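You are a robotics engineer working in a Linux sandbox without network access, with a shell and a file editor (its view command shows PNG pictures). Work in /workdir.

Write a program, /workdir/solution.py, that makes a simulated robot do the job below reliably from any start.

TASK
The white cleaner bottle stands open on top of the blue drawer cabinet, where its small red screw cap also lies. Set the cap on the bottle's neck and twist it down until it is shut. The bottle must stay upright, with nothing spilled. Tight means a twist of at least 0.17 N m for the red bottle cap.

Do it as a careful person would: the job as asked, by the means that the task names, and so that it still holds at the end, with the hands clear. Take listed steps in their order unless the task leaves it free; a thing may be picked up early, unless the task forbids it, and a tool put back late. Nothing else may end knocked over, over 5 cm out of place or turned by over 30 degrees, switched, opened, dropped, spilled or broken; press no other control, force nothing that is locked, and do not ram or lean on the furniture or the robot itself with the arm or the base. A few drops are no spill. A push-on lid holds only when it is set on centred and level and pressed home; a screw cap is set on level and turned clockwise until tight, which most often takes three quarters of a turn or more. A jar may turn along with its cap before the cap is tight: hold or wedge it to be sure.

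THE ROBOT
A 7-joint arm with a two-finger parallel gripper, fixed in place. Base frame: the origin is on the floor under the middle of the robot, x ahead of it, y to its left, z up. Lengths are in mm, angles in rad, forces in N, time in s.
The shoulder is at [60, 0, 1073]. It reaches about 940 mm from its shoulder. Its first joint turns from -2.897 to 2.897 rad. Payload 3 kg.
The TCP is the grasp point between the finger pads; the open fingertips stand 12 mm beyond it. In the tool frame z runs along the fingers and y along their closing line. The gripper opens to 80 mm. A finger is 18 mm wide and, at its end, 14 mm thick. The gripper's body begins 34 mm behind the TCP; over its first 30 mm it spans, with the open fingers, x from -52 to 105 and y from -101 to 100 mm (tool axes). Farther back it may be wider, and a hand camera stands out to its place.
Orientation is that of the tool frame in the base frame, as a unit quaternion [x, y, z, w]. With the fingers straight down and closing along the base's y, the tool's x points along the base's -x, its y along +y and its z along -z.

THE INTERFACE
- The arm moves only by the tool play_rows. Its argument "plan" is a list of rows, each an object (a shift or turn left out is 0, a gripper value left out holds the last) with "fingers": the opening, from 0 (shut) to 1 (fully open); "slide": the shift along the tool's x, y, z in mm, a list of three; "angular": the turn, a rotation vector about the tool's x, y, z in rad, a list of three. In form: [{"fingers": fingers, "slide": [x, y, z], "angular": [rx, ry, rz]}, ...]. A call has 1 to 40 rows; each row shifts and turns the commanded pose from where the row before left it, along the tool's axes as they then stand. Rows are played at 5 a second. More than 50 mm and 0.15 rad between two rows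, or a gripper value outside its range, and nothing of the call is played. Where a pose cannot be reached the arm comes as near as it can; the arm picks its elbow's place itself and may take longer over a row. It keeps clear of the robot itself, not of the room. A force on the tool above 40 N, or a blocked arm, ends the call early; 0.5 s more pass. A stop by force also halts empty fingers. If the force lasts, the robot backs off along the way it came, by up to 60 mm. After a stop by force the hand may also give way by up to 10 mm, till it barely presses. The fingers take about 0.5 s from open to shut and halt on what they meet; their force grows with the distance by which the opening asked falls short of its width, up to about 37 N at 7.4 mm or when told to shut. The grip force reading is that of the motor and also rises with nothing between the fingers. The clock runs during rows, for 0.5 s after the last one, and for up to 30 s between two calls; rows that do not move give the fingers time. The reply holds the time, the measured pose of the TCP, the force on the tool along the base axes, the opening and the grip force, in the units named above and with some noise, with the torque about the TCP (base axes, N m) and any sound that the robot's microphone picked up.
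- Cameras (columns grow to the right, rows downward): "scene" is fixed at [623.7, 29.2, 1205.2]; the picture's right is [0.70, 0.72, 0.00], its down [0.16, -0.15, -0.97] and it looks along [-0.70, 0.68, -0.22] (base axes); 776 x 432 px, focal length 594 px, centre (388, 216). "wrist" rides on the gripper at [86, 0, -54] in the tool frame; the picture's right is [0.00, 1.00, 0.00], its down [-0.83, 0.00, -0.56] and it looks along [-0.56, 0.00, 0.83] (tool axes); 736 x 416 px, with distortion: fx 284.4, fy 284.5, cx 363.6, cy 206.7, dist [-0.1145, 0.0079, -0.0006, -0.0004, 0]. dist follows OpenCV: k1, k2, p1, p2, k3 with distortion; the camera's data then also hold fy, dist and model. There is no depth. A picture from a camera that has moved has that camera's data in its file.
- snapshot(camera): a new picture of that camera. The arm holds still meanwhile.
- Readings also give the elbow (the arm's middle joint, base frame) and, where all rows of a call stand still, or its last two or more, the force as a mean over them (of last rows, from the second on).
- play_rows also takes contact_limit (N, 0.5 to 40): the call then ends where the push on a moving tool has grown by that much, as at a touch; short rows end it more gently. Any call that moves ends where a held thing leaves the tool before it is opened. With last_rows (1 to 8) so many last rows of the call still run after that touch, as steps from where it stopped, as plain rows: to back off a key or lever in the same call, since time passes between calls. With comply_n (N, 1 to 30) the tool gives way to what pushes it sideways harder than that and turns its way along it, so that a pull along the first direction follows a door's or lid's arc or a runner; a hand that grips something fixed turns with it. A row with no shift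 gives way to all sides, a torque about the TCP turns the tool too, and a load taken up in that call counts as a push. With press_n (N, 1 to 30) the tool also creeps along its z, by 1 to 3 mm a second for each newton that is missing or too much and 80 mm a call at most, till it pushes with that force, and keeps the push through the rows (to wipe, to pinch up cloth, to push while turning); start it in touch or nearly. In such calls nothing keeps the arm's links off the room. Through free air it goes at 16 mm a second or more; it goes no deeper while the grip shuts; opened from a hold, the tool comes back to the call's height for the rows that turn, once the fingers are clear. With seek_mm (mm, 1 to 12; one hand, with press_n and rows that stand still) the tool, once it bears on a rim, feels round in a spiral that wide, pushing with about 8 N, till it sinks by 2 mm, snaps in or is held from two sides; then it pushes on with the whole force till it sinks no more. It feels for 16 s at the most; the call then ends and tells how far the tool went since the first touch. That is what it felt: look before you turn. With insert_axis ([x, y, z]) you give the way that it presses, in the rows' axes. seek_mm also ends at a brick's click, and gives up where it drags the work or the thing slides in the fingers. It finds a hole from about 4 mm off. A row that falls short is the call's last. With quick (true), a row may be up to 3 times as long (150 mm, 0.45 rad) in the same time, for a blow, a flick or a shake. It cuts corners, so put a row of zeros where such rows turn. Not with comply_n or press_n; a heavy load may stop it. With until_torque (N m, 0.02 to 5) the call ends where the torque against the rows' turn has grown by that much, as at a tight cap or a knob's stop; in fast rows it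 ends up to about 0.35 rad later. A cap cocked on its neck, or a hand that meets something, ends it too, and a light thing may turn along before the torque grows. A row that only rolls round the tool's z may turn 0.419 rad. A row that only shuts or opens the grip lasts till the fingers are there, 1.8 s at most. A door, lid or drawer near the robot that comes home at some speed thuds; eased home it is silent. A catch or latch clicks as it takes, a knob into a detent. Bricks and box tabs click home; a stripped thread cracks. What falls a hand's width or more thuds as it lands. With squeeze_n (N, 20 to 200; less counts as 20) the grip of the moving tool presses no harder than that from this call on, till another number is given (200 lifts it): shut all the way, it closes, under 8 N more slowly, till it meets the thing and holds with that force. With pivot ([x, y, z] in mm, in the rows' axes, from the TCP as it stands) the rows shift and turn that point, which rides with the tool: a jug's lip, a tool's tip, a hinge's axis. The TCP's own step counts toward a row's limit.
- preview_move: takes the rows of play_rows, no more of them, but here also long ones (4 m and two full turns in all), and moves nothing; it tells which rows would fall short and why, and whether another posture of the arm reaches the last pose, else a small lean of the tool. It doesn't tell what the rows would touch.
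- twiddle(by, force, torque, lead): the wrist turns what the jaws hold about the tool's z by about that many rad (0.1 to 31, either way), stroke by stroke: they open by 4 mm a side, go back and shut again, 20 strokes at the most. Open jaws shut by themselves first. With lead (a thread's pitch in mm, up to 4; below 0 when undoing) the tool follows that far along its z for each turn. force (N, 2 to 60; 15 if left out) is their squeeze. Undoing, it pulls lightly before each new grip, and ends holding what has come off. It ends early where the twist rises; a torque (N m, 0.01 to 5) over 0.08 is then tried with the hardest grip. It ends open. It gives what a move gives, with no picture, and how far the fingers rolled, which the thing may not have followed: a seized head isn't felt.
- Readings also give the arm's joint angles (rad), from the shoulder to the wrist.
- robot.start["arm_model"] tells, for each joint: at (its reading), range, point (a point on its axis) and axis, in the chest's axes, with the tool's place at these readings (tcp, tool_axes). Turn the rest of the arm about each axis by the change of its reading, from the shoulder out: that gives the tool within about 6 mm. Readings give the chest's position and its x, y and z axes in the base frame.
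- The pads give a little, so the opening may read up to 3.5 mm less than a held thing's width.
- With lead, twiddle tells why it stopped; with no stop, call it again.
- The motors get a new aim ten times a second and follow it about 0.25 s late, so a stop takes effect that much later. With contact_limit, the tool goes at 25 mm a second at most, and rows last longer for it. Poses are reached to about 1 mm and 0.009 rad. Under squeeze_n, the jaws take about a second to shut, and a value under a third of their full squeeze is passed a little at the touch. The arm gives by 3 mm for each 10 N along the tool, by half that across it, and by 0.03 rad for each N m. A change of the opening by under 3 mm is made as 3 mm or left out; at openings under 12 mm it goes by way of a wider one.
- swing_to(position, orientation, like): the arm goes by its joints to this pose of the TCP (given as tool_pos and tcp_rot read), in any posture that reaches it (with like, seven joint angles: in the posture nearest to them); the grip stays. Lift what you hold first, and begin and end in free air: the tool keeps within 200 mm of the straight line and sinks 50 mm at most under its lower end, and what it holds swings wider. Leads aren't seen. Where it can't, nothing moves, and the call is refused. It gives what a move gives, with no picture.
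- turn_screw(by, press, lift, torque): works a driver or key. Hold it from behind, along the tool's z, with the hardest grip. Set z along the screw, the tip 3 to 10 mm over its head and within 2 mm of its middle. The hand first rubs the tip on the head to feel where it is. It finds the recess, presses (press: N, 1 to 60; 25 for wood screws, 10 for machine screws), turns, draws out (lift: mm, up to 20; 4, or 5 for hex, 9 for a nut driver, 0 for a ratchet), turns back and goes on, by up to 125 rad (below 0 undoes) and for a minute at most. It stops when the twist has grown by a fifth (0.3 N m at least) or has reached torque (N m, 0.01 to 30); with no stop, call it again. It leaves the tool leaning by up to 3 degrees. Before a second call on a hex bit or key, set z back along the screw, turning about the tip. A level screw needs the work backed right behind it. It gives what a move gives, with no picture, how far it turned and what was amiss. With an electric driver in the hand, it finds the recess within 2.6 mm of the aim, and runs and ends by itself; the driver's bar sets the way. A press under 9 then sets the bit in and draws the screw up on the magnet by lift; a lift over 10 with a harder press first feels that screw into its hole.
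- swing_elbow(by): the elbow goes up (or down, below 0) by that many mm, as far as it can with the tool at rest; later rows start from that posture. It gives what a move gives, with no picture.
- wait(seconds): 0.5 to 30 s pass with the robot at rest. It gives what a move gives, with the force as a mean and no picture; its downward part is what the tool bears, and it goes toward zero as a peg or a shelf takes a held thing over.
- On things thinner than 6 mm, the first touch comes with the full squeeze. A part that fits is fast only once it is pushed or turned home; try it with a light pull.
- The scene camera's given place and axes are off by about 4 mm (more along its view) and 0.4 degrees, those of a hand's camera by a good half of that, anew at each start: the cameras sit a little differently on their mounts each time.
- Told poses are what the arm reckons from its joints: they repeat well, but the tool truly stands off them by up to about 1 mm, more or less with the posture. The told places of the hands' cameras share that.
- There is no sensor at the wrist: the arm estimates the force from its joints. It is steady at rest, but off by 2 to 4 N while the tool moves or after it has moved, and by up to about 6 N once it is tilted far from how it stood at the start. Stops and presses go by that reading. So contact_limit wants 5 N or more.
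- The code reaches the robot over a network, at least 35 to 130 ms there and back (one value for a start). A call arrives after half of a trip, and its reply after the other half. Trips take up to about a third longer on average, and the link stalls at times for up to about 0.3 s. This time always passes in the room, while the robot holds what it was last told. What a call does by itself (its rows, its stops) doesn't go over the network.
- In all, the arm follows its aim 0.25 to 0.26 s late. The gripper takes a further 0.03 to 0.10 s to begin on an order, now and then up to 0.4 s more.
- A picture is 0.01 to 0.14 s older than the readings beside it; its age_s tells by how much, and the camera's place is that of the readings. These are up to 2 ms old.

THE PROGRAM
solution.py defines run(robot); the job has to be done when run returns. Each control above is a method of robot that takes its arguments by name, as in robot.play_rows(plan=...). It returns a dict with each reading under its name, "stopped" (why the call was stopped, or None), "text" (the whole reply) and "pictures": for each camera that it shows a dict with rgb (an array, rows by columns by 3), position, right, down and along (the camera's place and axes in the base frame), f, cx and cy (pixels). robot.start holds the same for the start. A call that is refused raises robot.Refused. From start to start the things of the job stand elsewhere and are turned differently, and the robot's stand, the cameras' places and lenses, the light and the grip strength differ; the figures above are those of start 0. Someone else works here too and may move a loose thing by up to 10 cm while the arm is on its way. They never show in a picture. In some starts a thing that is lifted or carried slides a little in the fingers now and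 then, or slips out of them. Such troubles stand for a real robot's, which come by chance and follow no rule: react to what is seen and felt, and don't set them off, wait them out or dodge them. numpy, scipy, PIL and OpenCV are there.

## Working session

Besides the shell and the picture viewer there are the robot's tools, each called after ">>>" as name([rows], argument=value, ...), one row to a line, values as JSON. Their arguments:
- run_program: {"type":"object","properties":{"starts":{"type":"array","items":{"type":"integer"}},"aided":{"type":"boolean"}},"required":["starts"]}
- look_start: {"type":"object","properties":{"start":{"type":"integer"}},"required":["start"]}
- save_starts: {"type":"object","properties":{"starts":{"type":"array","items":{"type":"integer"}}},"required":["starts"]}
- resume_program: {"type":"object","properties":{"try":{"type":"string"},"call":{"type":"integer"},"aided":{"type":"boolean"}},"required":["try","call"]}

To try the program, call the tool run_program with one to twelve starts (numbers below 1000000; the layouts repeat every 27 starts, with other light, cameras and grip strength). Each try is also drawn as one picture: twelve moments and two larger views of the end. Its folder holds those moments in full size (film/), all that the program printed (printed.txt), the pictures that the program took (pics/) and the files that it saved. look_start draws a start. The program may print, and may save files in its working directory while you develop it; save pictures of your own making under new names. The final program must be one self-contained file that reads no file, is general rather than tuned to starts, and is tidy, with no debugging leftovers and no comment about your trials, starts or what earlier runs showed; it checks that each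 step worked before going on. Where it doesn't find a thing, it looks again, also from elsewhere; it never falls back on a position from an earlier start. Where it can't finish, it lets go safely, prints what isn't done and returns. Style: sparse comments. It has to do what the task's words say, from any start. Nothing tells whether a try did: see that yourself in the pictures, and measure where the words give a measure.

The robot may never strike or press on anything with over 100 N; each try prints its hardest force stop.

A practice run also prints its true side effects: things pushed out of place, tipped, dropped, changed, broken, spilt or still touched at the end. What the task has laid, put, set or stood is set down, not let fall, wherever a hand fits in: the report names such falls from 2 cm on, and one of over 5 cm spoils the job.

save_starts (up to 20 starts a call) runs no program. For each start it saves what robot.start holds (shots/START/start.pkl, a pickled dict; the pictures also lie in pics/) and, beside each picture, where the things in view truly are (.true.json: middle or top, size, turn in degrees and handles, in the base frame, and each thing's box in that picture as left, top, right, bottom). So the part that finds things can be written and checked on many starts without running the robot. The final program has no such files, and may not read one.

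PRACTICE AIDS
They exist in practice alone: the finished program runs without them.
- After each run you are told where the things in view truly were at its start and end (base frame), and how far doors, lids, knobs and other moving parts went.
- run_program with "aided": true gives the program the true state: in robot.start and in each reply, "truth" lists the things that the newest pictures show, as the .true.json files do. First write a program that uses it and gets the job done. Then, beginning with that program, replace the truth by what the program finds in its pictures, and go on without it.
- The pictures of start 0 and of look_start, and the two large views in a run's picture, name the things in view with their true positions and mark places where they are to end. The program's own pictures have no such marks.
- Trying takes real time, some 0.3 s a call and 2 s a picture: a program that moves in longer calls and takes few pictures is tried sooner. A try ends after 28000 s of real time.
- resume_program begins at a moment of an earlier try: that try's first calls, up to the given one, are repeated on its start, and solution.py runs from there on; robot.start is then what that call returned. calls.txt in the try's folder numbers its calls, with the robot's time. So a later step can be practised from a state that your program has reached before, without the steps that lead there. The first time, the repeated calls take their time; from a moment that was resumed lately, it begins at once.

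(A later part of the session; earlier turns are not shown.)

```bash
cd /workdir && cat dev/p_head.py dev/p_arm.py dev/p_dbg.py
```

```text
"""Sets the red screw cap on the cleaner bottle and twists it tight. Lengths in mm, base frame."""
import collections
import itertools

import cv2
import numpy as np
from scipy import ndimage
from scipy.optimize import least_squares
from scipy.spatial.transform import Rotation

UP = np.array([0.0, 0.0, 1.0])
SHOULDER = np.array([60.0, 0.0, 1073.0])
MAST = np.array([-150.0, 170.0])

TOP = 800.0
CABINET = np.array([516.0, 616.0])
HOUSING = np.array([143.0, 363.0])  # its corner from the cabinet's middle; it runs left and back

# (radius, height) of the round things, and the level of their middles
CAP, CAP_LEVEL = (15.0, 16.0), TOP + 8
RING, RING_LEVEL = (14.8, 2.0), TOP + 131
BOTTLE = (28.0, 148.0)
DISH = (46.0, 50.0)
CLOTH = 2.5

# Heights of the cap's middle over the ring, and of the TCP over the cap's middle
ON_RIM, SEATED, SHUT, GRIP = 24.7, 15.2, 12.5, 6.0
TRAVEL = TOP + 200
OPEN = 0.6

WRISTS = np.arange(-3.2, 1.55, 0.1)
TILTS = np.radians([0, -8, 8, -14, 14, -20, 20, -25, 28, 36])
TILT_RANGE = np.radians([-28, 50])
STROKE = 1.9
FREE_TURN = 3.6
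LIGHT_PRESS, PRESS = 14.0, 35.0
TIGHT = 0.18


def unit(vector):
    return vector / np.linalg.norm(vector, axis=-1, keepdims=True)


def turn(vector):
    return Rotation.from_rotvec(vector).as_matrix()


def bearing(angle):
    return np.array([np.cos(angle), np.sin(angle), 0.0])


def block(xs, ys, zs, spacing=9.0):
    """Points on the surface of a box."""
    axes = [np.linspace(low, high, int((high - low) / spacing) + 2) for low, high in (xs, ys, zs)]
    points = np.array(list(itertools.product(*axes)))
    return points[((points == points.min(0)) | (points == points.max(0))).any(1)]


def circle(centre, axis, radius, count=72):
    u = unit(np.cross(axis, np.eye(3)[np.argmin(abs(axis))]))
    angles = np.linspace(0, 2 * np.pi, count, endpoint=False)[:, None]
    return centre + radius * (np.cos(angles) * u + np.sin(angles) * np.cross(axis, u))


def fingers(gap):
    """Outline points of the two fingers in the tool frame."""
    one = np.vstack([block((-10, 10), (0, 15), (-10, 12)), block((-11, 11), (8, 32), (-34, -26))]) + [0, gap / 2, 0]
    return one, one * [1, -1, 1]


def azimuth(point):
    """Bearing from the shoulder, with the cut on the side away from the mast."""
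    angle = np.arctan2(point[1] - SHOULDER[1], point[0] - SHOULDER[0])
    return (angle + np.pi / 2) % (2 * np.pi) - np.pi / 2


def yaw_for(point, wrist):
    """Yaw that puts the last joint near `wrist`; at 0 the camera is on the robot's side."""
    return azimuth(point) + np.pi - wrist


def attitude(yaw, tilt=0.0):
    """Fingers down, closing line level; a positive tilt raises the camera."""
    return turn(yaw * UP) @ np.diag([1.0, -1.0, -1.0]) @ turn([0.0, tilt, 0.0])


def at_level(pose, level):
    return np.r_[pose[0][:2], level], pose[1], pose[2]


class Arm:
    """Poses are (place, yaw, tilt); the yaw is unwrapped, so it also tells the way round."""

    def __init__(self, robot):
        self.robot = robot
        self.state = robot.start

    @property
    def place(self):
        return np.array(self.state["tool_pos"], float)

    @property
    def axes(self):
        return Rotation.from_quat(self.state["tcp_rot"]).as_matrix()

    @property
    def pose(self):
        axes = self.axes
        yaw = np.arctan2(axes[0, 1], -axes[1, 1])
        near = yaw_for(self.place, self.state["joint angles"][6])
        return self.place, near + (yaw - near + np.pi) % (2 * np.pi) - np.pi, np.arcsin(axes[2, 0])

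    @property
    def load(self):
        return self.state["wrist_force"][2]

    @property
    def holding(self):
        return 24 < self.state["finger_gap"] < 34

    def rows(self, poses, step=35.0, swing=0.13):
        rows, last, axes = [], self.pose, self.axes
        for pose in poses:
            shift = pose[0] - last[0]
            angle = np.hypot(pose[1] - last[1], pose[2] - last[2])
            count = int(max(np.linalg.norm(shift) / step, angle / swing)) + 1
            for part in np.arange(1, count + 1) / count:
                after = attitude(last[1] + part * (pose[1] - last[1]), last[2] + part * (pose[2] - last[2]))
                rows.append({"slide": (shift / count @ axes).tolist(),
                             "angular": Rotation.from_matrix(axes.T @ after).as_rotvec().tolist()})
                axes = after
            last = pose
        return rows

    def play(self, rows, **options):
        """Returns whether all rows ran in full."""
        for first in range(0, len(rows), 40):
            self.state = self.robot.play_rows(plan=rows[first:first + 40], **options)
            if self.state["stopped"] or "out of reach" in self.state["text"]:
                return False
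        return True

    def move(self, *poses, step=35.0, **options):
        return self.play(self.rows(poses, step) + [{}], **options)

    def settle(self, pose):
        """Corrects the place, always arriving from above so that the joints' play stays the same."""
        for _ in range(5):
            self.move(at_level(pose, pose[0][2] + 4), pose, step=3.0)
            debug("settle", self.place - pose[0], self.pose[1] - pose[1], self.pose[2] - pose[2], self.axes[2, 1])
            if np.linalg.norm((pose[0] - self.place)[:2]) < 0.35:
                break

    def grip(self, opening, **options):
        self.play([{"fingers": opening}, {}], **options)

    def ease_open(self):
        """Lets the grip fade before the fingers part, as a sudden release kicks what they held."""
        self.play([row for opening in (0.3, 0.34, 0.38, 0.42, OPEN) for row in ({"fingers": opening}, {}, {})])

    def wait(self, seconds):
        self.state = self.robot.wait(seconds=seconds)

    def can_reach(self, *poses):
        return "would fall short" not in self.robot.preview_move(plan=self.rows(poses, 200.0, 0.8))

    def leave_mast(self):
        """If the forearm lies behind the robot's mast, takes the hand round the mast's inner side."""
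        elbow, wrist = np.array(self.robot.start["arm_model"]["point"])[3:5, :2]
        along, offset = unit(wrist - elbow), MAST - elbow
        if along @ offset > 0 and along[0] * offset[1] - along[1] * offset[0] < 55:
            self.move(*[(np.r_[MAST, 1190] + 190 * bearing(angle), 3.7, 0.0)
                        for angle in np.radians(np.arange(135, 391, 22.5))])


_log = open("debug.txt", "w")
def debug(*items):
    def fmt(x):
        if isinstance(x, np.ndarray): return str(np.round(x, 3 if abs(x).max(initial=0) < 10 else 2).tolist())
        if isinstance(x, (float, np.floating)): return f"{x:.3f}"
        if isinstance(x, (tuple, list)): return "(" + " ".join(map(fmt, x)) + ")"
        return str(x)
    _log.write(" ".join(map(fmt, items)) + "\n"); _log.flush()
_play = Arm.play
def _logged(self, rows, **options):
    done = _play(self, rows, **options)
    if not done: debug("STOP", self.state["t"], self.place, self.state["stopped"], [l[:150] for l in self.state["text"].split("\n") if "reach" in l], self.state["joint angles"])
    return done
Arm.play = _logged
_snap = Job.snapshot
def _snapped(self):
    r = self.robot.snapshot(camera="wrist")
    class R:
        def snapshot(s, camera): return r
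    real, self.robot = self.robot, R()
    view = _snap(self); self.robot = real
    debug("PIC", self.arm.state["t"], self.arm.pose, self.arm.state["joint angles"][6], [(t["name"][:7], t["centre"], t.get("tilt")) for t in r.get("truth", []) if t["name"] in ("cleaner bottle", "red bottle cap", "steel dish")])
    return view
Job.snapshot = _snapped

def debug_truth(job):
    if "truth" not in job.robot.start: return
    r = job.robot.snapshot(camera="wrist")
    t = {x["name"]: x for x in r.get("truth", [])}
    b, c = t.get("cleaner bottle"), t.get("red bottle cap")
    if b and c:
        rel = b["yaw"] - c["yaw"]
        if not hasattr(job, "_rel"): job._rel0 = job._rel = rel
        job._rel += (rel - job._rel + 90) % 360 - 90
        debug("TRUE rel", job._rel - job._rel0, "bottle", b["yaw"], b["centre"], b["tilt"], "cap", c["yaw"], c["centre"], c["tilt"])
    else: debug("TRUE none", c)
```

```bash
cd /workdir && sed -n 1,420p dev/p_job.py
```

```text
def hand_points(gap):
    parts = [*fingers(gap),
             block((-23, 23), (-102, 102), (-85, -34), 14), block((-33, 33), (-102, 108), (-104, -80), 14),
             block((-53, -22), (-23, 23), (-86, -43), 12),
             block((70, 108), (-22, 22), (-88, -46), 12), block((25, 75), (-12, 12), (-105, -70), 14)]
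    parts += [circle(np.array([0, 0, -z]), UP, 50 if z < 150 else 66, 20) for z in range(100, 301, 25)]
    parts += [circle(np.array([-42, -42, -z]), UP, 32, 14) for z in (105, 130, 155)]
    return np.vstack(parts)


HAND = hand_points(80 * OPEN)


def lowest(tilt):
    """The lowest level of the TCP at which the hand stays clear of the cabinet."""
    return TOP + (np.where(HAND[:, 2] < -20, 5.0, 1.7) - HAND @ attitude(0.0, tilt)[2]).max()


def wrist_joint(pose):
    """Roughly where the joint behind the hand is, and its axis."""
    along = attitude(*pose[1:])[:, 2]
    flange = pose[0] - 207 * along
    axis = unit(np.cross(along, SHOULDER - flange))
    return flange + 88 * np.cross(axis, along), axis


def cylinder_distance(points, centre, radius, top):
    aside, above = np.linalg.norm(points[:, :2] - centre[:2], axis=1) - radius, points[:, 2] - top
    return (np.hypot(np.maximum(aside, 0), np.maximum(above, 0)) + np.minimum(np.maximum(aside, above), 0)).min()


def in_reach(pose):
    """Whether the wrist stays within the arm's length, at the pose and lifted from it."""
    return all(np.linalg.norm(wrist_joint(at_level(pose, level))[0] - SHOULDER) < 700 for level in (pose[0][2], TRAVEL))


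def lean(axis, yaw):
    """How far the hand has to tilt to stand an axis upright."""
    return np.arctan2(axis @ bearing(yaw), axis[2])


class NeckSearch:
    """The odds of where, about its reckoned place, the cap will drop on the neck."""

    def __init__(self, yaw):
        self.offsets = grid((0, 0), yaw, (12, 5), 0.25, 0).reshape(-1, 3)
        self.along, across, _ = (self.offsets @ turn(yaw * UP)).T
        self.odds = np.exp(-np.hypot(self.along / 1.5, across / 0.5))
        self.hint = 1.0

    def chances(self, offset):
        return np.exp(-np.sum((self.offsets - offset)[:, :2] ** 2, 1) ** 2)

    def aim(self):
        return max(self.offsets, key=lambda offset: self.chances(offset) @ (self.odds * self.hint))

    def missed(self, offset, sight):
        """A cap on the rim that seems too low or high is nearer to the camera, or farther, than was thought."""
        self.odds *= 1 - 0.95 * self.chances(offset)
        slope = sight[2] / np.linalg.norm(sight[:2])
        self.hint = 0.03 + np.exp(-((offset[2] - ON_RIM - slope * self.along) / 0.7) ** 2)
        debug("miss", offset, slope, (offset[2] - ON_RIM) / slope)


class Unfinished(Exception):
    pass


class Job:
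    def __init__(self, robot):
        self.robot, self.arm = robot, Arm(robot)
        self.mount = np.zeros(6)
        self.views, self.things = [], []
        self.cabinet = self.cap = self.ring = self.dish = None
        self.held = None  # the cap's middle in the tool frame
        self.level_tilt = 0.0  # the tool's tilt that holds it upright
        self.border = self.free_load = 0.0
        self.home = None  # where the bottle is kept once the cap is on

    # Looking

    def snapshot(self):
        view = View(self.robot.snapshot(camera="wrist")["pictures"]["wrist"], self.mount)
        for finger in fingers(self.arm.state["finger_gap"]):
            view.hidden |= view.mask(self.arm.place + finger @ self.arm.axes.T, 8)
        return view

    def note(self, view, fit, thing, size, level, tolerance):
        """Adds a sighting to `thing`, or starts a new one if it lies elsewhere now."""
        debug("note", size, fit.centre, fit.axis, len(fit.planes), fit.border, fit.error, thing and thing.centre)
        tolerance += np.linalg.norm(fit.centre - view.told_place) / 100
        if thing is None or np.linalg.norm(fit.centre - thing.centre) > tolerance or abs(fit.axis @ thing.axis) < 0.9:
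            debug("NEW THING", size, fit.centre, fit.axis, fit.error, thing and thing.centre)
            thing = Thing(size, level, fit.centre, fit.axis)
        if not thing.sightings:
            self.things.append(thing)
        thing.sightings.append((view, fit))
        return thing

    def look_for_cap(self, view, tolerance):
        self.views.append(view)
        guess, score = self.cabinet.spot_cap([view])
        fit = self.cap and trace_resting(view, self.cap.centre, self.cap.axis, CAP)
        if not fit and score > 35:
            fit = trace_loose_cap(view, guess, self.cap.axis if self.cap else UP)
        if fit:
            self.cap = self.note(view, fit, self.cap, CAP, resting_level(fit.axis), tolerance)
            self.cap.axis = top_end(view, fit.centre, fit.axis)
        return bool(fit)

    def look_for_ring(self, view, tolerance):
        cover = self.cap and self.cap.centre if self.held is None else self.cap_centre()
        guess, score = self.cabinet.spot_ring([view], cover)
        fit = score > 7 and self.ring and trace_resting(view, self.ring.centre, UP, RING)
        if not fit and score > 7:
            fit = trace_resting(view, guess, UP, RING)
        if fit:
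            self.ring = self.note(view, fit, self.ring, RING, RING_LEVEL, tolerance)
        return bool(fit)

    def look(self, view=None, tolerance=3.0):
        """Updates the cap on the cabinet and the bottle; returns which of the two were seen."""
        view = view or self.snapshot()
        seen = self.held is None and self.look_for_cap(view, tolerance), self.look_for_ring(view, tolerance)
        adjust(self.mount, self.things)
        debug("look", self.mount, self.cap and self.cap.centre, self.ring and self.ring.centre)
        return seen

    def find_cabinet(self):
        guesses = [guess for picture in self.robot.start["pictures"].values()
                   for guess in cap_guesses(View(picture, np.zeros(6)))]
        angles = [azimuth(centre) for _, centre in sorted(guesses, key=lambda guess: guess[0])[:2]]
        angles += [min(azimuth(self.arm.place), 1.5) - offset for offset in (0.0, 0.6)]
        self.arm.leave_mast()
        for angle in angles:
            place = np.r_[SHOULDER[:2], 1200] + 380 * bearing(angle)
            pose = (place, self.arm.pose[1], 0.0)
            if not (self.arm.can_reach(pose) and self.arm.move(pose)):
                continue
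            views = []
            for wrist in (0.7, 0.0, -0.7):
                self.arm.move((place, yaw_for(place, wrist), 0.0))
                views.append(self.snapshot())
            cabinet = Cabinet(views, place + 270 * bearing(angle))
            if cabinet.score > 0.6:
                self.cabinet = cabinet
                for view in views:
                    self.look(view, tolerance=12.0)
                return
        raise Unfinished("the cabinet was not found")

    def stand_over(self, point, level, wrist):
        place = self.open_spot(point, level)
        self.travel((place, yaw_for(place, wrist), 0.0))

    def search(self, found):
        """Looks down on the cabinet from further places until `found` holds."""
        for offset in [(0, 100), (-150, 150), (150, 150), (0, -100), (0, 250), (-150, -100), (150, -100)]:
            for wrist in (0.9, -0.9):
                if found():
                    return True
                self.stand_over(self.cabinet.middle + self.cabinet.axes @ [*offset, 0], 1090, wrist)
                self.look(tolerance=12.0)
        return found()

    def calibrate(self):
        """Views the bottle's ring from three sides, which tells how the camera sits on the hand."""
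        if not self.search(lambda: self.ring is not None):
            raise Unfinished("the bottle was not found")
        sightings = []
        for wrist in (-1.0, 0.0, 1.0, 0.4, -0.6, -1.6, -0.2):
            self.stand_over(self.ring.centre, 1025, wrist)
            if self.look(tolerance=12.0)[1]:
                sightings.append(self.ring)
            if sightings.count(self.ring) >= 3:
                return
        raise Unfinished("the bottle's neck could not be made out")

    def find_ring(self):
        old, count = self.ring, len(self.ring.sightings)
        if not self.search(lambda: self.ring is not old or len(old.sightings) > count):
            raise Unfinished("the bottle was lost from view")

    def find_dish(self):
        centre, score = self.cabinet.spot_dish(self.views[-5:])
        debug("dish", centre, score)
        self.dish = centre if score > 0.06 else None

    # Moving about

    def open_spot(self, point, level):
        """The nearest place where the upright hand can turn freely."""
        place = np.r_[point[:2], level]
        place -= max(self.cabinet.local(place)[1] - HOUSING[1] + 135, 0) * self.cabinet.axes[:, 1]
        return place - max(np.linalg.norm((place - SHOULDER)[:2]) - 745, 0) * bearing(azimuth(place))

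    def way(self, pose):
        """Waypoints to a pose above the things, turning the hand only where it has room."""
        place, yaw, tilt = self.arm.pose
        place[2] = max(place[2], TRAVEL)
        if abs(pose[1] - yaw) + abs(pose[2] - tilt) < 0.15 and np.linalg.norm((pose[0] - place)[:2]) < 20:
            return [pose]
        return [(self.open_spot(place, place[2]), yaw, 0.0), (self.open_spot(pose[0], pose[0][2]), pose[1], 0.0), pose]

    def rise(self):
        return self.arm.place[2] > TRAVEL - 3 or self.arm.move(at_level(self.arm.pose, TRAVEL), step=20.0)

    def travel(self, pose):
        return self.rise() and self.arm.move(*self.way(pose), step=35.0 if self.held is None else 20.0)

    def clearance(self, pose):
        """The least distance of hand and wrist to the housing and, on a straight way down, to the things."""
        joint, axis = wrist_joint(pose)
        wrist = np.vstack([circle(joint + side * axis, axis, 55, 16) for side in range(-90, 91, 30)])
        points = np.vstack([pose[0] + HAND @ attitude(*pose[1:]).T, wrist])
        distances = [self.cabinet.housing_distance(points).min(), wrist[:, 2].min() - TOP - 30]
        if pose[0][2] < RING_LEVEL:
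            distances += [cylinder_distance(points, self.ring.centre, BOTTLE[0], TOP + 124),
                          cylinder_distance(points, self.ring.centre, RING[0], TOP + BOTTLE[1])]
            if self.dish is not None:
                distances.append(cylinder_distance(points, self.dish, DISH[0] + 4, TOP + DISH[1]))
        return min(distances)

    def first_reachable(self, options):
        """The cheapest of the (cost, pose) options that the arm can get to."""
        for cost, pose in sorted(options, key=lambda option: option[0])[:25]:
            debug("option", cost, pose, self.clearance(pose))
            if self.arm.can_reach(*self.way(at_level(pose, TRAVEL)), pose):
                return pose
        return None

    def stroke(self, tilt):
        """The yaw from which the hand can turn clockwise on the bottle, and how far."""
        place = self.ring.centre + (SHUT + GRIP) * UP
        poses = [(place, yaw, tilt) for yaw in yaw_for(place, WRISTS)]
        labels, count = ndimage.label([in_reach(pose) and self.clearance(pose) > 12 for pose in poses])
        if not count:
            return None, 0.0
        free = WRISTS[labels == np.bincount(labels)[1:].argmax() + 1]
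        first = np.clip(-STROKE / 2 - 0.2, free[0], max(free[-1] - STROKE, free[0]))
        return yaw_for(place, first), min(free[-1] - first, STROKE)

    def tilt_costs(self):
        spans = {tilt: self.stroke(tilt)[1] for tilt in TILTS}
        return {tilt: 25 * abs(tilt) + 15 * max(1.3 - span, 0) for tilt, span in spans.items() if span > 0.3}

    # Fetching the cap

    def upright_grasps(self):
        """Grasps whose tilt also suits the turning on the bottle, each with its cost."""
        for tilt, cost in self.tilt_costs().items():
            place = np.r_[self.cap.centre[:2], max(CAP_LEVEL + GRIP, lowest(tilt))]
            for yaw in yaw_for(place, WRISTS):
                yield cost, (place, yaw, tilt)

    def righting_grasps(self):
        """Grasps of a fallen cap, costed by how far from upright it would be once the hand has tilted."""
        centre, axis = self.cap.centre, self.cap.axis
        yaws = yaw_for(centre, WRISTS)
        if not axis[2]:
            heading = np.arctan2(axis[1], axis[0]) + np.pi * np.arange(-1, 5)
            yaws = heading[(heading > yaws.min()) & (heading < yaws.max())]
        for yaw, tilt in itertools.product(yaws, np.r_[TILTS, TILT_RANGE[0], 0.78]):
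            place = centre - 7.5 * attitude(yaw, tilt)[:, 2]
            gain = TILT_RANGE[1] - tilt if axis[2] or lean(axis, yaw) > 0 else tilt - TILT_RANGE[0]
            yield -(60 if axis[2] else 20) * gain, (np.r_[place[:2], max(place[2], lowest(tilt))], yaw, tilt)

    def plan_grasp(self):
        options = []
        for cost, pose in self.upright_grasps() if self.cap.axis[2] > 0 else self.righting_grasps():
            room = self.clearance(pose) if in_reach(pose) else 0
            bottle_unseen = (self.ring.centre - pose[0]) @ bearing(pose[1]) > 40
            if room > 3:
                options.append((cost + 200 / min(room, 25) + abs(pose[1] - yaw_for(pose[0], -0.4)) + 3 * bottle_unseen, pose))
        return self.first_reachable(options)

    def pick(self):
        """One go at grasping the cap; gives up early if something does not lie as it was planned for."""
        if not self.search(lambda: self.cap is not None):
            raise Unfinished("the cap was not found on the cabinet")
        self.find_dish()
        self.rise()
        cap, axis, ring, pose = self.cap, self.cap.axis, self.ring, self.plan_grasp()
        if pose is None:
            raise Unfinished("there is no room to grasp the cap")
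        offset, level = pose[0] - cap.centre, pose[0][2] + CLOTH * (self.cabinet.cloth_share(cap.centre) > 0)
        self.travel(at_level(pose, TRAVEL))
        self.arm.grip(OPEN)
        for height in (45.0, 0.0, None):
            if not self.look()[0]:
                self.cap = None
            if self.arm.place[2] > RING_LEVEL:
                self.find_dish()
            if self.cap is not cap or cap.axis @ axis < 0.98 or self.ring is not ring or self.clearance(pose) < 1:
                return False
            if height is None:
                return self.close_on_cap()
            if not self.arm.move(at_level((cap.centre + offset, *pose[1:]), level + height), step=5.0, contact_limit=8):
                return False

    def close_on_cap(self):
        """Shuts the fingers; the pictures before and after tell how the cap shifted as they did."""
        before, cap, self.cap = self.views[-1], self.cap, None
        self.arm.grip(0.0)
        after = self.snapshot()
        before.hidden |= after.hidden
        across = self.arm.axes[:, 1]
        centred = cap.centre - (cap.centre - self.arm.place) @ across * across
        still = trace(before, cap.centre, cap.axis, CAP, UP, reach=0, limit=1.5)
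        shifted = still and trace(after, centred, cap.axis, CAP, np.cross(across, UP), border=still.border, limit=1.5)
        debug("held", (cap.centre - self.arm.place) @ self.arm.axes, still and still.border, shifted and ((shifted.centre - cap.centre) @ self.arm.axes, shifted.error), self.arm.state["finger_gap"])
        if not (shifted and self.arm.holding):
            self.arm.grip(OPEN)
            return False
        self.border = still.border
        self.hold(shifted.centre, cap.axis)
        return True

    def hold(self, centre, axis):
        place, yaw, tilt = self.arm.pose
        self.held = (centre - place) @ self.arm.axes
        self.level_tilt = tilt + (np.pi if axis[2] < -0.9 else lean(axis, yaw))

    def cap_centre(self):
        return self.arm.place + self.arm.axes @ self.held

    def cap_axis(self):
        return self.arm.axes @ attitude(0.0, self.level_tilt)[2]

    def cap_pose(self, centre, yaw, tilt=None):
        """The pose that holds the cap at `centre`, upright unless another tilt is given."""
        tilt = self.level_tilt if tilt is None else tilt
        return centre - attitude(yaw, tilt) @ self.held, yaw, tilt

    def check_hold(self, view):
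        """Follows any sliding in the fingers; returns whether the cap is still well held."""
        centre, axis, across = self.cap_centre(), self.cap_axis(), self.arm.axes[:, 1]
        fit = self.arm.holding and trace(view, centre, axis, CAP, [4 * UP, across], 0.1 * across,
                                         reach=26, border=self.border, limit=1.5)
        debug("hold", fit and (fit.centre[2] - centre[2], (fit.centre - centre) @ across, np.cross(axis, fit.axis) @ across, fit.error, len(fit.planes)), self.arm.state["finger_gap"])
        if not fit:
            return False
        if fit.axis @ axis < np.cos(0.06): debug("SWING")
        if abs(fit.centre[2] - centre[2]) > 1.5: debug("SLIP")
        self.hold(np.r_[centre[:2], fit.centre[2]], fit.axis if fit.axis @ axis < np.cos(0.06) else axis)
        return True

    def resting_poses(self):
        """Poses that set the held cap down as nearly upright as the hand can tilt, each with its cost."""
        tilt = np.clip(self.level_tilt, *TILT_RANGE)
        level = resting_level(turn([0, self.level_tilt - tilt, 0]) @ UP)
        for spot in grid(self.cabinet.middle, self.cabinet.angle, (280, 350), 70.0, level).reshape(-1, 3):
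            cloth = self.cabinet.cloth_share(spot)
            for yaw in yaw_for(spot, WRISTS[2:-2:3]):
                pose = self.cap_pose(spot, yaw, tilt)
                pose = at_level(pose, max(pose[0][2], lowest(tilt)) + CLOTH * (cloth > 0))
                poses = [pose, (pose[0], yaw, TILT_RANGE[0])]
                room = min(map(self.clearance, poses)) if all(map(in_reach, poses)) else 0
                if room > 10:
                    remote = np.linalg.norm(self.cabinet.local(spot)) / 50
                    yield abs(yaw - yaw_for(spot, -0.8)) + remote + 5 * (0 < cloth < 1) - min(room, 50) / 5, pose

    def put_down(self):
        """Sets a held cap back on the cabinet and opens the fingers."""
        if self.arm.holding:
            self.rise()
            pose = self.first_reachable(self.resting_poses())
            if pose is None:
                raise Unfinished("there is no room to put the cap down")
            level = pose[0][2]
            if self.travel(at_level(pose, TRAVEL)) and self.arm.move(at_level(pose, level + 25), step=5.0, contact_limit=8):
                self.arm.move(at_level(pose, max(level - 4, lowest(pose[2]) - 1)), step=2.0, contact_limit=6)
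                axis = self.cap_axis()
                axis = UP * np.sign(axis[2]) if abs(axis[2]) > 0.6 else unit(axis * [1, 1, 0])
                self.cap = Thing(CAP, resting_level(axis), np.r_[self.cap_centre()[:2], resting_level(axis)], axis)
                debug("put", self.cap_centre(), self.cap_axis(), self.arm.state["stopped"])
                debug_truth(self)
        self.arm.ease_open()
        self.held = None
        self.rise()

    # Setting it on the neck

    def hover(self):
        """Brings the cap down to just above the neck, watching both; returns the yaw, or None."""
        for _ in range(6):
            ring, (yaw, _) = self.ring, self.stroke(self.level_tilt)
            if yaw is None:
                return None
            self.travel(at_level(self.cap_pose(ring.centre, yaw), TRAVEL))
            for height in (18.0, 6.0, None):
                view = self.snapshot()
                if not self.check_hold(view):
                    return None
                if not self.look(view)[1]:
                    self.find_ring()
                    break
                if self.ring is not ring:
                    break
                if height is None:
                    return yaw
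                self.arm.move(self.cap_pose(ring.centre + (ON_RIM + height) * UP, yaw), step=10.0)
        return None

    def touch_down(self, target, yaw):
        """Lowers the cap till it bears on something."""
        self.arm.settle(self.cap_pose(target + (ON_RIM + 4) * UP, yaw))
        self.free_load = self.arm.load
        for _ in range(3):
            self.arm.move(self.cap_pose(target + (SHUT - 3) * UP, yaw), step=2.0, contact_limit=6)
            debug("touch", target - self.ring.centre, self.cap_centre() - self.ring.centre, self.arm.state["wrist_force"], self.arm.state["stopped"])
            if self.cap_centre()[2] < target[2] + ON_RIM + 2:
                break

    def seat(self):
        """Lowers the cap on the neck; where it lands on the rim, it is lifted and tried close by."""
        yaw = self.hover()
        if yaw is None:
```

```bash
cd /workdir && sed -n 420,610p dev/p_job.py
```

```text
        if yaw is None:
            return False
        ring, search = self.ring, NeckSearch(yaw)
        for _ in range(14):
            self.touch_down(ring.centre + search.aim(), yaw)
            view = self.snapshot()
            if not self.check_hold(view):
                return False
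            if self.cap_centre()[2] < ring.centre[2] + SHUT + 6:
                return True
            if not self.look(view)[1] or self.ring is not ring:
                return False
            search.missed(self.cap_centre() - ring.centre, view.told_place - self.cap_centre())
            self.arm.move(at_level(self.arm.pose, self.arm.place[2] + 5), step=3.0)
        return False

    # Screwing it down

    def press(self, force):
        """Sets the press on the cap in small steps, centring anew as the arm bends; returns whether it holds."""
        for _ in range(18):
            missing = force - self.arm.load
            aside = (self.ring.centre - self.cap_centre()) * [1, 1, 0]
            if abs(missing) < 1.5 and np.linalg.norm(aside) < 0.6:
                break
            target = self.cap_centre() + 0.7 * aside - np.clip(0.4 * missing, -2.0, 2.0) * UP
            self.arm.play(self.arm.rows([self.cap_pose(target, self.arm.pose[1])], 0.8) + [{}])
            debug("press", force, self.cap_centre() - self.ring.centre, self.cap_axis()[:2], self.arm.state["wrist_force"], self.arm.state["wrist_torque"], self.arm.state["finger_gap"], self.arm.state["finger_force"], self.arm.state["stopped"])
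            if force > self.arm.load and self.cap_centre()[2] < self.ring.centre[2] + SHUT - 4.5:
                return False
        return self.arm.holding

    def twist(self, angle):
        """Turns the cap clockwise about its own axis."""
        done = self.arm.play([{"angular": (-self.arm.axes[2] * angle / 10).tolist()}] * 10, pivot=self.held.tolist())
        debug("twist", round(angle, 2), self.cap_centre() - self.ring.centre, self.cap_axis()[:2], self.arm.state["wrist_force"], self.arm.state["wrist_torque"], self.arm.state["finger_gap"], self.arm.state["finger_force"], self.arm.state["stopped"])
        return done

    def feel_twist(self, angle):
        """Twists and returns the torque; its reading has an offset, so only what fades at rest counts."""
        if not self.twist(angle):
            return 0.0
        strained = self.arm.state["wrist_torque"][2]
        self.arm.wait(7.0)
        self.arm.wait(1.0)
        debug("gauge", strained - self.arm.state["wrist_torque"][2], np.linalg.norm((self.cap_centre() - self.ring.centre)[:2]), self.arm.state["wrist_force"])
        debug_truth(self)
        return strained - self.arm.state["wrist_torque"][2]

    def release(self):
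        """Takes the press off and opens; a bottle that has crept away is eased back first."""
        self.press(self.free_load + 1)
        debug_truth(self)
        astray = (self.home - self.ring.centre) * [1, 1, 0]
        if np.linalg.norm(astray) > 5:
            self.ring.centre += astray
            self.arm.move(self.cap_pose(self.cap_centre() + astray, self.arm.pose[1]), step=1.0, contact_limit=8)
            debug("HOME", astray, self.arm.state["wrist_force"], self.arm.state["stopped"])
            debug_truth(self)
        self.arm.ease_open()
        self.held = None

    def inspect(self):
        """Finds the capped bottle again; returns the cap's height over the ring, or None."""
        view = self.snapshot()
        middle = self.ring.centre + (SHUT + 7) / 2 * UP
        for guess in (middle, self.cabinet.spot_cap([view], middle[2])[0]):
            both = trace_resting(view, guess, UP, (CAP[0], SHUT + 9), reach=20, limit=2.0)
            ring = both and trace_resting(view, np.r_[both.centre[:2], self.ring.centre[2]], UP, RING, reach=0)
            cap = ring and trace(view, ring.centre + SHUT * UP, UP, CAP, 10 * UP,
                                 reach=5, facing=(-1.1, -0.4), border=self.border, limit=1.5)
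            debug("inspect", both and both.error, ring and (ring.centre - self.ring.centre, ring.error), cap and (cap.centre[2] - ring.centre[2], cap.error))
            if cap:
                self.ring.centre = ring.centre
                return cap.centre[2] - ring.centre[2]
        return None

    def find_capped(self):
        height = self.inspect()
        for wrist in (0.0, -1.0, 1.0):
            if height is None:
                self.stand_over(self.ring.centre, 1040, wrist)
                height = self.inspect()
        if height is None:
            raise Unfinished("the cap was not seen on the bottle")
        return height

    def over_cap(self):
        """Brings the open hand to the start of a stroke, above the cap; returns the stroke's length."""
        costs = self.tilt_costs()
        if not costs:
            raise Unfinished("there is no room to turn the cap")
        tilt = min(costs, key=costs.get)
        yaw, span = self.stroke(tilt)
        pose = (self.ring.centre + (SHUT + GRIP + 27) * UP, yaw, tilt)
        if abs(tilt - self.arm.pose[2]) > 0.05 or np.linalg.norm((pose[0] - self.arm.place)[:2]) > 15:
            self.travel(at_level(pose, TRAVEL))
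        self.arm.move(at_level(self.arm.pose, pose[0][2]), pose, step=15.0)
        return span

    def regrip(self):
        """Takes hold of the cap again at the start of a stroke; returns the stroke's length."""
        for _ in range(4):
            span = self.over_cap()
            height = self.find_capped()
            if np.linalg.norm((self.ring.centre - self.arm.place)[:2]) < 10:
                break
        else:
            raise Unfinished("the bottle does not stay in place")
        _, yaw, tilt = self.arm.pose
        centre = self.ring.centre + np.clip(height, SHUT, SHUT + 3) * UP
        pose = (centre + (GRIP + 4 * abs(tilt)) * UP, yaw, tilt)
        if self.arm.move(at_level(pose, pose[0][2] + 20), pose, step=5.0, contact_limit=8):
            self.arm.settle(pose)
            self.free_load = self.arm.load
            self.arm.grip(0.0)
        if not self.arm.holding:
            raise Unfinished("the cap could not be gripped on the bottle")
        self.hold(centre, UP)
        self.held[1] = 0.0
        self.ring.centre[:2] = self.cap_centre()[:2]
        return span

    def tighten(self):
        """Turns in strokes until the cap has twice felt tight; the press keeps the bottle from turning along."""
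        span = self.stroke(self.level_tilt)[1]
        turned = torque = tight = 0
        debug_truth(self)
        for _ in range(60):
            free = turned < FREE_TURN
            if span < 0.15 or not self.press(LIGHT_PRESS if free else PRESS):
                self.release()
                span = self.regrip()
                continue
            step = min(span, 0.5 if free else 0.15 if torque > 0.12 else 0.3)
            span, turned = span - step, turned + step
            debug("turned", turned)
            if free:
                self.twist(step)
                continue
            torque = self.feel_twist(step)
            tight += torque >= TIGHT
            if tight == 3:
                return self.release()
            if np.linalg.norm((self.cap_centre() - self.ring.centre)[:2]) > 1.2:
                span = 0.0
        raise Unfinished("the cap is on the bottle but did not come tight")

    def do(self):
        self.find_cabinet()
        self.calibrate()
        for _ in range(25):
            if not self.pick():
                self.rise()
            elif self.cap_axis()[2] > 0.9 and self.seat():
                break
            else:
                self.put_down()
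        else:
            raise Unfinished("the cap could not be set on the bottle")
        self.hold(np.r_[self.ring.centre[:2], self.ring.centre[2] + SEATED], self.cap_axis())
        self.held[1] = 0.0
        self.ring.centre[:2] = self.cap_centre()[:2]
        self.home = self.cabinet.within(self.ring.centre, BOTTLE[0] + 12)
        self.tighten()
        self.arm.move(at_level(self.arm.pose, self.arm.place[2] + 25), step=10.0)
        if self.find_capped() > SHUT + 2:
            raise Unfinished("the cap turned tight but does not look fully down")

    def let_go(self):
        if self.held is not None:
            self.put_down() if self.home is None else self.release()
        if self.cabinet is not None:
            self.travel((self.open_spot(self.arm.place, 1120), self.arm.pose[1], 0.0))


def run(robot):
    job = Job(robot)
    try:
        job.do()
        print("The cap is on the bottle and tight.")
    except (Unfinished, robot.Refused) as trouble:
        print("Not done:", trouble)
    try:
        job.let_go()
    except (Unfinished, robot.Refused) as trouble:
        print("The hand could not be taken clear:", trouble)
```

```bash
cd /workdir && cat dev/p_vis.py dev/p_fit.py
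```

```text
class View:
    """A white-balanced picture. `mount` corrects the told camera pose: a shift and a turn in its axes."""

    def __init__(self, picture, mount):
        self.mount = mount
        self.focal = np.array([picture["f"], picture.get("fy", picture["f"])], float)
        self.middle = np.array([picture["cx"], picture["cy"]], float)
        self.dist = np.asarray(picture.get("dist", np.zeros(5)), float)
        self.told_place = np.asarray(picture["position"], float)
        axes = np.column_stack([picture["right"], picture["down"], picture["along"]])
        self.told_axes = Rotation.from_matrix(axes).as_matrix()
        rgb = np.array(picture["rgb"], np.float32)
        pixels = rgb[::4, ::4].reshape(-1, 3)
        rgb *= 200.0 / np.median(pixels[pixels.min(1) >= np.percentile(pixels.min(1), 65)], 0)
        self.light = np.log(rgb.max(2) + 10)
        self.red = rgb[..., 0] - rgb[..., 1:].mean(2) - np.maximum(rgb[..., 1] - rgb[..., 2], 0)
        self.blue = rgb[..., 2] - rgb[..., 0]
        self.hidden = np.zeros(self.red.shape, np.uint8)

    def pose(self, mount=None):
        mount = self.mount if mount is None else mount
        return self.told_place + self.told_axes @ mount[:3], self.told_axes @ turn(mount[3:])

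    def warp(self, xy):
        k1, k2, p1, p2, k3 = self.dist
        x, y = xy[..., 0], xy[..., 1]
        r2 = x * x + y * y
        gain = 1 + r2 * (k1 + r2 * (k2 + r2 * k3))
        return np.stack([x * gain + 2 * p1 * x * y + p2 * (r2 + 2 * x * x),
                         y * gain + p1 * (r2 + 2 * y * y) + 2 * p2 * x * y], -1)

    def project(self, points):
        place, axes = self.pose()
        local = (points - place) @ axes
        xy = local[..., :2] / np.maximum(local[..., 2:], 1e-3)
        return self.middle + self.focal * self.warp(xy / np.maximum(np.linalg.norm(xy, axis=-1, keepdims=True) / 2, 1))

    def rays(self, pixels):
        seen = (pixels - self.middle) / self.focal
        xy = seen.copy()
        for _ in range(25):
            xy = np.clip(xy + seen - self.warp(xy), -2, 2)
        return np.concatenate([xy, np.ones_like(xy[..., :1])], -1)

    def mask(self, points, border):
        """The part of the picture that a convex thing covers."""
        hull = cv2.convexHull(self.project(points).round().astype(np.int32))
        covered = cv2.fillConvexPoly(np.zeros_like(self.hidden), hull, 1)
        return cv2.polylines(covered, [hull], True, 1, 2 * border)

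    def sample(self, image, pixels):
        """Values at the pixels; NaN outside the picture and behind the fingers."""
        image = np.where(self.hidden, np.nan, image)
        return ndimage.map_coordinates(image, [pixels[..., 1], pixels[..., 0]], order=1, cval=np.nan)


def grid(middle, angle, size, step, level):
    u, v = np.meshgrid(*[np.arange(-side / 2, side / 2 + 0.1, step) for side in size])
    return np.stack([u, v, np.zeros_like(u)], -1) @ turn(angle * UP).T + [middle[0], middle[1], level]


def mean_seen(layers):
    layers = np.array(layers)
    return np.nansum(layers, 0) / np.maximum(np.isfinite(layers).sum(0), 1)


class Cabinet:
    """The cabinet's top, fitted as a bright rectangle round `inside`; the cloth marks its front."""

    def __init__(self, views, inside):
        step = 4.0
        points = grid(inside, 0.0, (1500, 1500), step, TOP)
        slopes = mean_seen([np.gradient(ndimage.gaussian_filter(view.sample(view.light, view.project(points)), 1.0))
                            for view in views]).astype(np.float32)
        slopes /= np.maximum(np.hypot(*slopes), 0.012)
        count = len(points)
        half_u, half_v = (CABINET / 2 / step).round().astype(int)
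        centre = count // 2
        window = np.s_[centre - half_v:centre + half_v, centre - half_u:centre + half_u]
        self.score = -np.inf
        for degrees in range(180):
            matrix = cv2.getRotationMatrix2D((centre, centre), degrees, 1.0)
            along_y, along_x = (cv2.warpAffine(slope, matrix, (count, count)) for slope in slopes)
            cos, sin = matrix[0, :2]
            along_u, along_v = cos * along_x + sin * along_y, cos * along_y - sin * along_x
            sides = cv2.blur(along_u * abs(along_u), (3, 2 * half_v))
            ends = cv2.blur(along_v * abs(along_v), (2 * half_u, 3))
            score = (np.roll(sides, half_u, 1) - np.roll(sides, -half_u, 1)
                     + np.roll(ends, half_v, 0) - np.roll(ends, -half_v, 0))[window] / 4
            if score.max() > self.score:
                row, column = np.unravel_index(score.argmax(), score.shape)
                self.score, self.angle = score.max(), np.radians(degrees)
                self.middle = points[centre, centre] + turn(self.angle * UP) @ [column - half_u, row - half_v, 0] * step
        top = grid(self.middle, self.angle, CABINET - 40, 8.0, TOP)
        cloth = mean_seen([view.sample(view.blue, view.project(top)) > 40 for view in views])
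        if cloth[len(top) // 2:].sum() > cloth[:len(top) // 2].sum():
            self.angle += np.pi
        self.axes = turn(self.angle * UP)
        self.cloth = top[cloth > 0.5]

    def cloth_share(self, point):
        return min((np.linalg.norm((self.cloth - point)[:, :2], axis=1) < 32).sum() / 44, 1)

    def local(self, points):
        return ((points - self.middle) @ self.axes)[..., :2]

    def housing_distance(self, points):
        outside = (self.local(points) - HOUSING) * [1, -1]
        return np.linalg.norm(np.maximum(outside, 0), axis=-1) + np.minimum(outside.max(-1), 0)

    def holds(self, points, margin=0.0):
        return (abs(self.local(points)) <= CABINET / 2 - margin).all(-1)

    def within(self, point, margin):
        """The nearest point that keeps a margin from the edges."""
        local = self.local(point)
        return point + self.axes[:, :2] @ (np.clip(local, margin - CABINET / 2, CABINET / 2 - margin) - local)

    def spot(self, views, images, level, bands, step, margin):
        """Where on a level a round pattern of (inner, outer, weight) bands fits best, and how well."""
        points = grid(self.middle, self.angle, CABINET + 60, step, level)
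        reach = int(bands[-1][1] / step) + 1
        radius = np.hypot(*np.mgrid[-reach:reach + 1, -reach:reach + 1]) * step
        scores = []
        for view, image in zip(views, images):
            layer = view.sample(image, view.project(points)).astype(np.float32)
            seen, values = np.isfinite(layer).astype(np.float32), np.nan_to_num(layer)
            scores.append(np.zeros_like(values))
            for inner, outer, weight in bands:
                kernel = ((radius >= inner) & (radius <= outer)).astype(np.float32)
                share, total = (cv2.filter2D(part, -1, kernel / kernel.sum()) for part in (seen, values))
                scores[-1] += np.where(share > 0.5, weight * total / np.maximum(share, 0.5), np.nan)
        score = np.where(self.holds(points, margin), mean_seen(scores), 0)
        return points.reshape(-1, 3)[score.argmax()], score.max()

    def spot_cap(self, views, level=CAP_LEVEL):
        images = [np.clip(view.red, 0, 80) for view in views]
        return self.spot(views, images, level, [(0, 14, 1), (26, 34, -1)], 2.0, -5)

    def spot_ring(self, views, cap):
        images = [np.clip(view.red, 0, 50) for view in views]
        if cap is not None:
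            images = [np.where(view.mask(rims(cap, UP, CAP), 5), np.nan, image) for view, image in zip(views, images)]
        return self.spot(views, images, RING_LEVEL, [(0, 7, -1), (11, 17, 1), (22, 28, -1)], 2.0, 0)

    def spot_dish(self, views):
        top = grid(self.middle, self.angle, CABINET, 20.0, TOP)
        levels = [np.nanpercentile(np.append(view.sample(view.light, view.project(top)), 0), 60) for view in views]
        images = [np.clip(level - view.light, 0.1, 0.5) for level, view in zip(levels, views)]
        return self.spot(views, images, TOP + DISH[1], [(0, 44, 1), (50, 62, -1)], 4.0, 30)


def rims(centre, axis, size):
    return np.vstack([circle(centre + side * size[1] / 2 * axis, axis, size[0]) for side in (-1, 1)])


def cap_guesses(view):
    """Red patches that could be the cap lying on the cabinet, each with a measure of doubt."""
    red = cv2.GaussianBlur(view.red, (0, 0), 0.7)
    labels, _ = ndimage.label(red > 14, np.ones((3, 3)))
    for index, box in enumerate(ndimage.find_objects(labels), 1):
        patch = np.where(labels[box] == index, red[box], 0)
        pixels = (np.argwhere(patch > max(14, 0.3 * patch.max()))[:, ::-1] + [box[1].start, box[0].start]).astype(np.float32)
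        if len(pixels) < 8 or patch.max() < 45:
            continue
        ray = view.told_axes @ view.rays(pixels.mean(0))
        centre = view.told_place + ray * (CAP_LEVEL - view.told_place[2]) / min(ray[2], -1e-3)
        if np.linalg.norm((centre - SHOULDER)[:2]) < 950:
            expected = cv2.contourArea(outline(view, centre, UP, CAP)[0].astype(np.float32))
            solid = len(pixels) / (cv2.contourArea(cv2.convexHull(pixels)) + 1)
            yield abs(np.log(len(pixels) / (1.15 * expected + 1))) + 2 * max(0.95 - solid, 0) + (patch.max() < 80), centre


def outline(view, centre, axis, size, count=72):
    """Pixels along a cylinder's outline, their outward normals, and how far each faces its foot."""
    hull = cv2.convexHull(view.project(rims(centre, axis, size)).astype(np.float32))[:, 0].astype(float)
    hull = np.vstack([hull, hull[:1]])
    length = np.r_[0, np.cumsum(np.linalg.norm(np.diff(hull, axis=0), axis=1))]
    at = np.linspace(0, length[-1], count, endpoint=False)
    points = np.column_stack([np.interp(at, length, hull[:, i]) for i in (0, 1)])
    along = np.roll(points, -1, 0) - np.roll(points, 1, 0) + 1e-9
    normals = unit(np.column_stack([along[:, 1], -along[:, 0]]))
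    normals *= 1 if np.sum(normals * (points - points.mean(0))) > 0 else -1
    return points, normals, normals @ unit(view.project(centre - axis) - view.project(centre) + 1e-9)


def best_shift(view, points, normals, reach):
    """The shift that lays an outline on the border of a red patch."""
    shifts = np.mgrid[-reach:reach + 1, -reach:reach + 1].reshape(2, -1).T
    inner, outer = (view.sample(np.clip(view.red, 0, 60), points + side * normals + shifts[:, None])
                    for side in (-1.5, 1.5))
    return shifts[np.nansum(inner - outer, 1).argmax()]


def red_edges(view, points, normals, reach):
    """Normals, in camera axes, of the planes that touch a red patch near the given outline."""
    steps = np.arange(-reach - 2, reach + 2.01, 0.25)
    profile = view.sample(view.red, points[:, None] + steps[:, None] * normals[:, None])
    fall = -4 * ndimage.gaussian_filter1d(np.nan_to_num(profile), 3.0, axis=1, order=1)
    fall[:, :8] = fall[:, -8:] = 0
    peak, strength = fall.argmax(1), fall.max(1)
    weight = np.clip(fall - strength[:, None] / 2, 0, None) * (abs(np.arange(len(steps)) - peak[:, None]) <= 8)
    found = points + normals * ((weight * steps).sum(1) / (weight.sum(1) + 1e-9))[:, None]
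    good = (strength > 4) & np.isfinite(profile).all(1) & (abs(steps[peak]) < reach)
    found, normals = found[good], normals[good]
    planes = unit(np.cross(view.rays(found + normals[:, ::-1] * [-1, 1]), view.rays(found)))
    return planes * np.sign(np.sum(planes * view.rays(found + 3 * normals), 1))[:, None]


def misfit(view, planes, centre, axis, size, border=None, mount=None):
    """How far a cylinder sticks out beyond each plane, less the even border that blur adds."""
    place, axes = view.pose(mount)
    normals = planes @ axes.T
    lean = np.minimum(abs(normals @ axis), 1)
    offsets = normals @ (centre - place) + size[0] * np.sqrt(1 - lean ** 2) + size[1] / 2 * lean
    return offsets - (offsets.mean() if border is None else border)


Fit = collections.namedtuple("Fit", "centre axis planes border error")


def trace(view, centre, axis, size, shifts, turns=(), reach=12, facing=(-1.1, 1.1), border=None, limit=1.0):
    """Fits a red cylinder's outline, or returns None. `shifts` and `turns` are its likely departures."""
    shifts, turns = np.reshape(shifts, (-1, 3)), np.reshape(turns, (-1, 3))

    def model(values):
        return centre + values[:len(shifts)] @ shifts, turn(values[len(shifts):] @ turns) @ axis

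    values = np.zeros(len(shifts) + len(turns))
    for width in (4.0, 3.0, 2.5):
        points, normals, faces = outline(view, *model(values), size)
        used = (faces > facing[0]) & (faces < facing[1])
        points, normals = points[used], normals[used]
        planes = red_edges(view, points + best_shift(view, points, normals, reach), normals, width)
        if len(planes) < max(0.22 * len(points), 8):
            return None
        values = least_squares(lambda v: np.r_[misfit(view, planes, *model(v), size, border), 0.4 * v],
                               values, loss="soft_l1", f_scale=0.2).x
        reach = 0
    offsets = misfit(view, planes, *model(values), size, 0.0)
    pixel = np.linalg.norm(model(values)[0] - view.told_place) / view.focal[0]
    error = np.percentile(abs(offsets - offsets.mean()), 75) / pixel + max(abs(offsets.mean()) / pixel - 2, 0)
    return Fit(*model(values), planes, offsets.mean(), error) if error < limit else None


def trace_resting(view, centre, axis, size, **options):
    """Fits a cylinder that stands, or lies on its side, at a known level."""
    if size == RING:
        options["facing"] = (-0.15, 1.1)
    return trace(view, centre, axis, size, 50 * np.eye(3)[:2], [] if axis[2] else UP, **options)


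def resting_level(axis):
    return TOP + CAP[0] * np.linalg.norm(axis[:2]) + CAP[1] / 2 * abs(axis[2])


def trace_loose_cap(view, guess, hint):
    """Fits the cap however it lies; of its two ends, the one towards `hint` is taken as its top."""
    fits = [trace_resting(view, np.r_[guess[:2], CAP_LEVEL], UP, CAP)]
    if not fits[0] or fits[0].error > 0.3:
        fits += [trace_resting(view, np.r_[guess[:2], TOP + CAP[0]], bearing(angle), CAP)
                 for angle in np.arange(0, np.pi, 0.4)]
    fit = min(filter(None, fits), key=lambda fit: fit.error + 0.15 * (not fit.axis[2]), default=None)
    return fit and fit._replace(axis=-fit.axis if fit.axis @ hint < -0.5 else fit.axis)


def top_end(view, centre, axis):
    """The cap's axis, pointing to its closed end; the open end looks dark inside a bright rim."""
    sight = view.told_place - centre
    near = axis * np.sign(axis @ sight)
    pixels = view.project(np.array([circle(centre + CAP[1] / 2 * near, near, radius) for radius in (8.0, 13.8)]))
    red, light = view.sample(view.red, pixels), view.sample(view.light, pixels)
    seen = np.isfinite(red).all(0)
    debug("hollow", view.focal[0] * CAP[0] * (near @ sight) / (sight @ sight), near, seen.mean(), np.median(red[0] / red[1]), np.median(light[0] - light[1]))
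    if seen.mean() < 0.4 or view.focal[0] * CAP[0] * (near @ sight) / (sight @ sight) < 8:
        return axis
    darker = (red[0] < 0.92 * red[1]) & (light[0] < light[1])
    return -near if darker[seen].mean() > 0.5 else near


class Thing:
    """The cap or the bottle's ring in one resting place, with the outlines seen of it there."""

    def __init__(self, size, level, centre, axis):
        self.size, self.level, self.centre, self.axis = size, level, centre, axis
        self.sightings = []


def adjust(mount, things):
    """Refines the hand camera's mount and the places of the things from all their outlines."""
    def residuals(values):
        parts = [values[:3] / 2.5, values[3:6] / 0.005]
        for thing, centre in zip(things, values[6:].reshape(-1, 3)):
            parts.append([centre[2] - thing.level])
            for view, fit in thing.sightings:
                noise = 0.0015 * np.linalg.norm(thing.centre - view.told_place)
                offsets = misfit(view, fit.planes, centre, fit.axis, thing.size, mount=values[:6])
                parts.append(np.arcsinh(offsets / noise) * np.sqrt(8 / len(offsets)))
        return np.concatenate(parts)

    values = least_squares(residuals, np.concatenate([mount] + [thing.centre for thing in things]),
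                           x_scale="jac", max_nfev=25).x
    mount[:] = values[:6]
    for thing, centre in zip(things, values[6:].reshape(-1, 3)):
        thing.centre = centre
```

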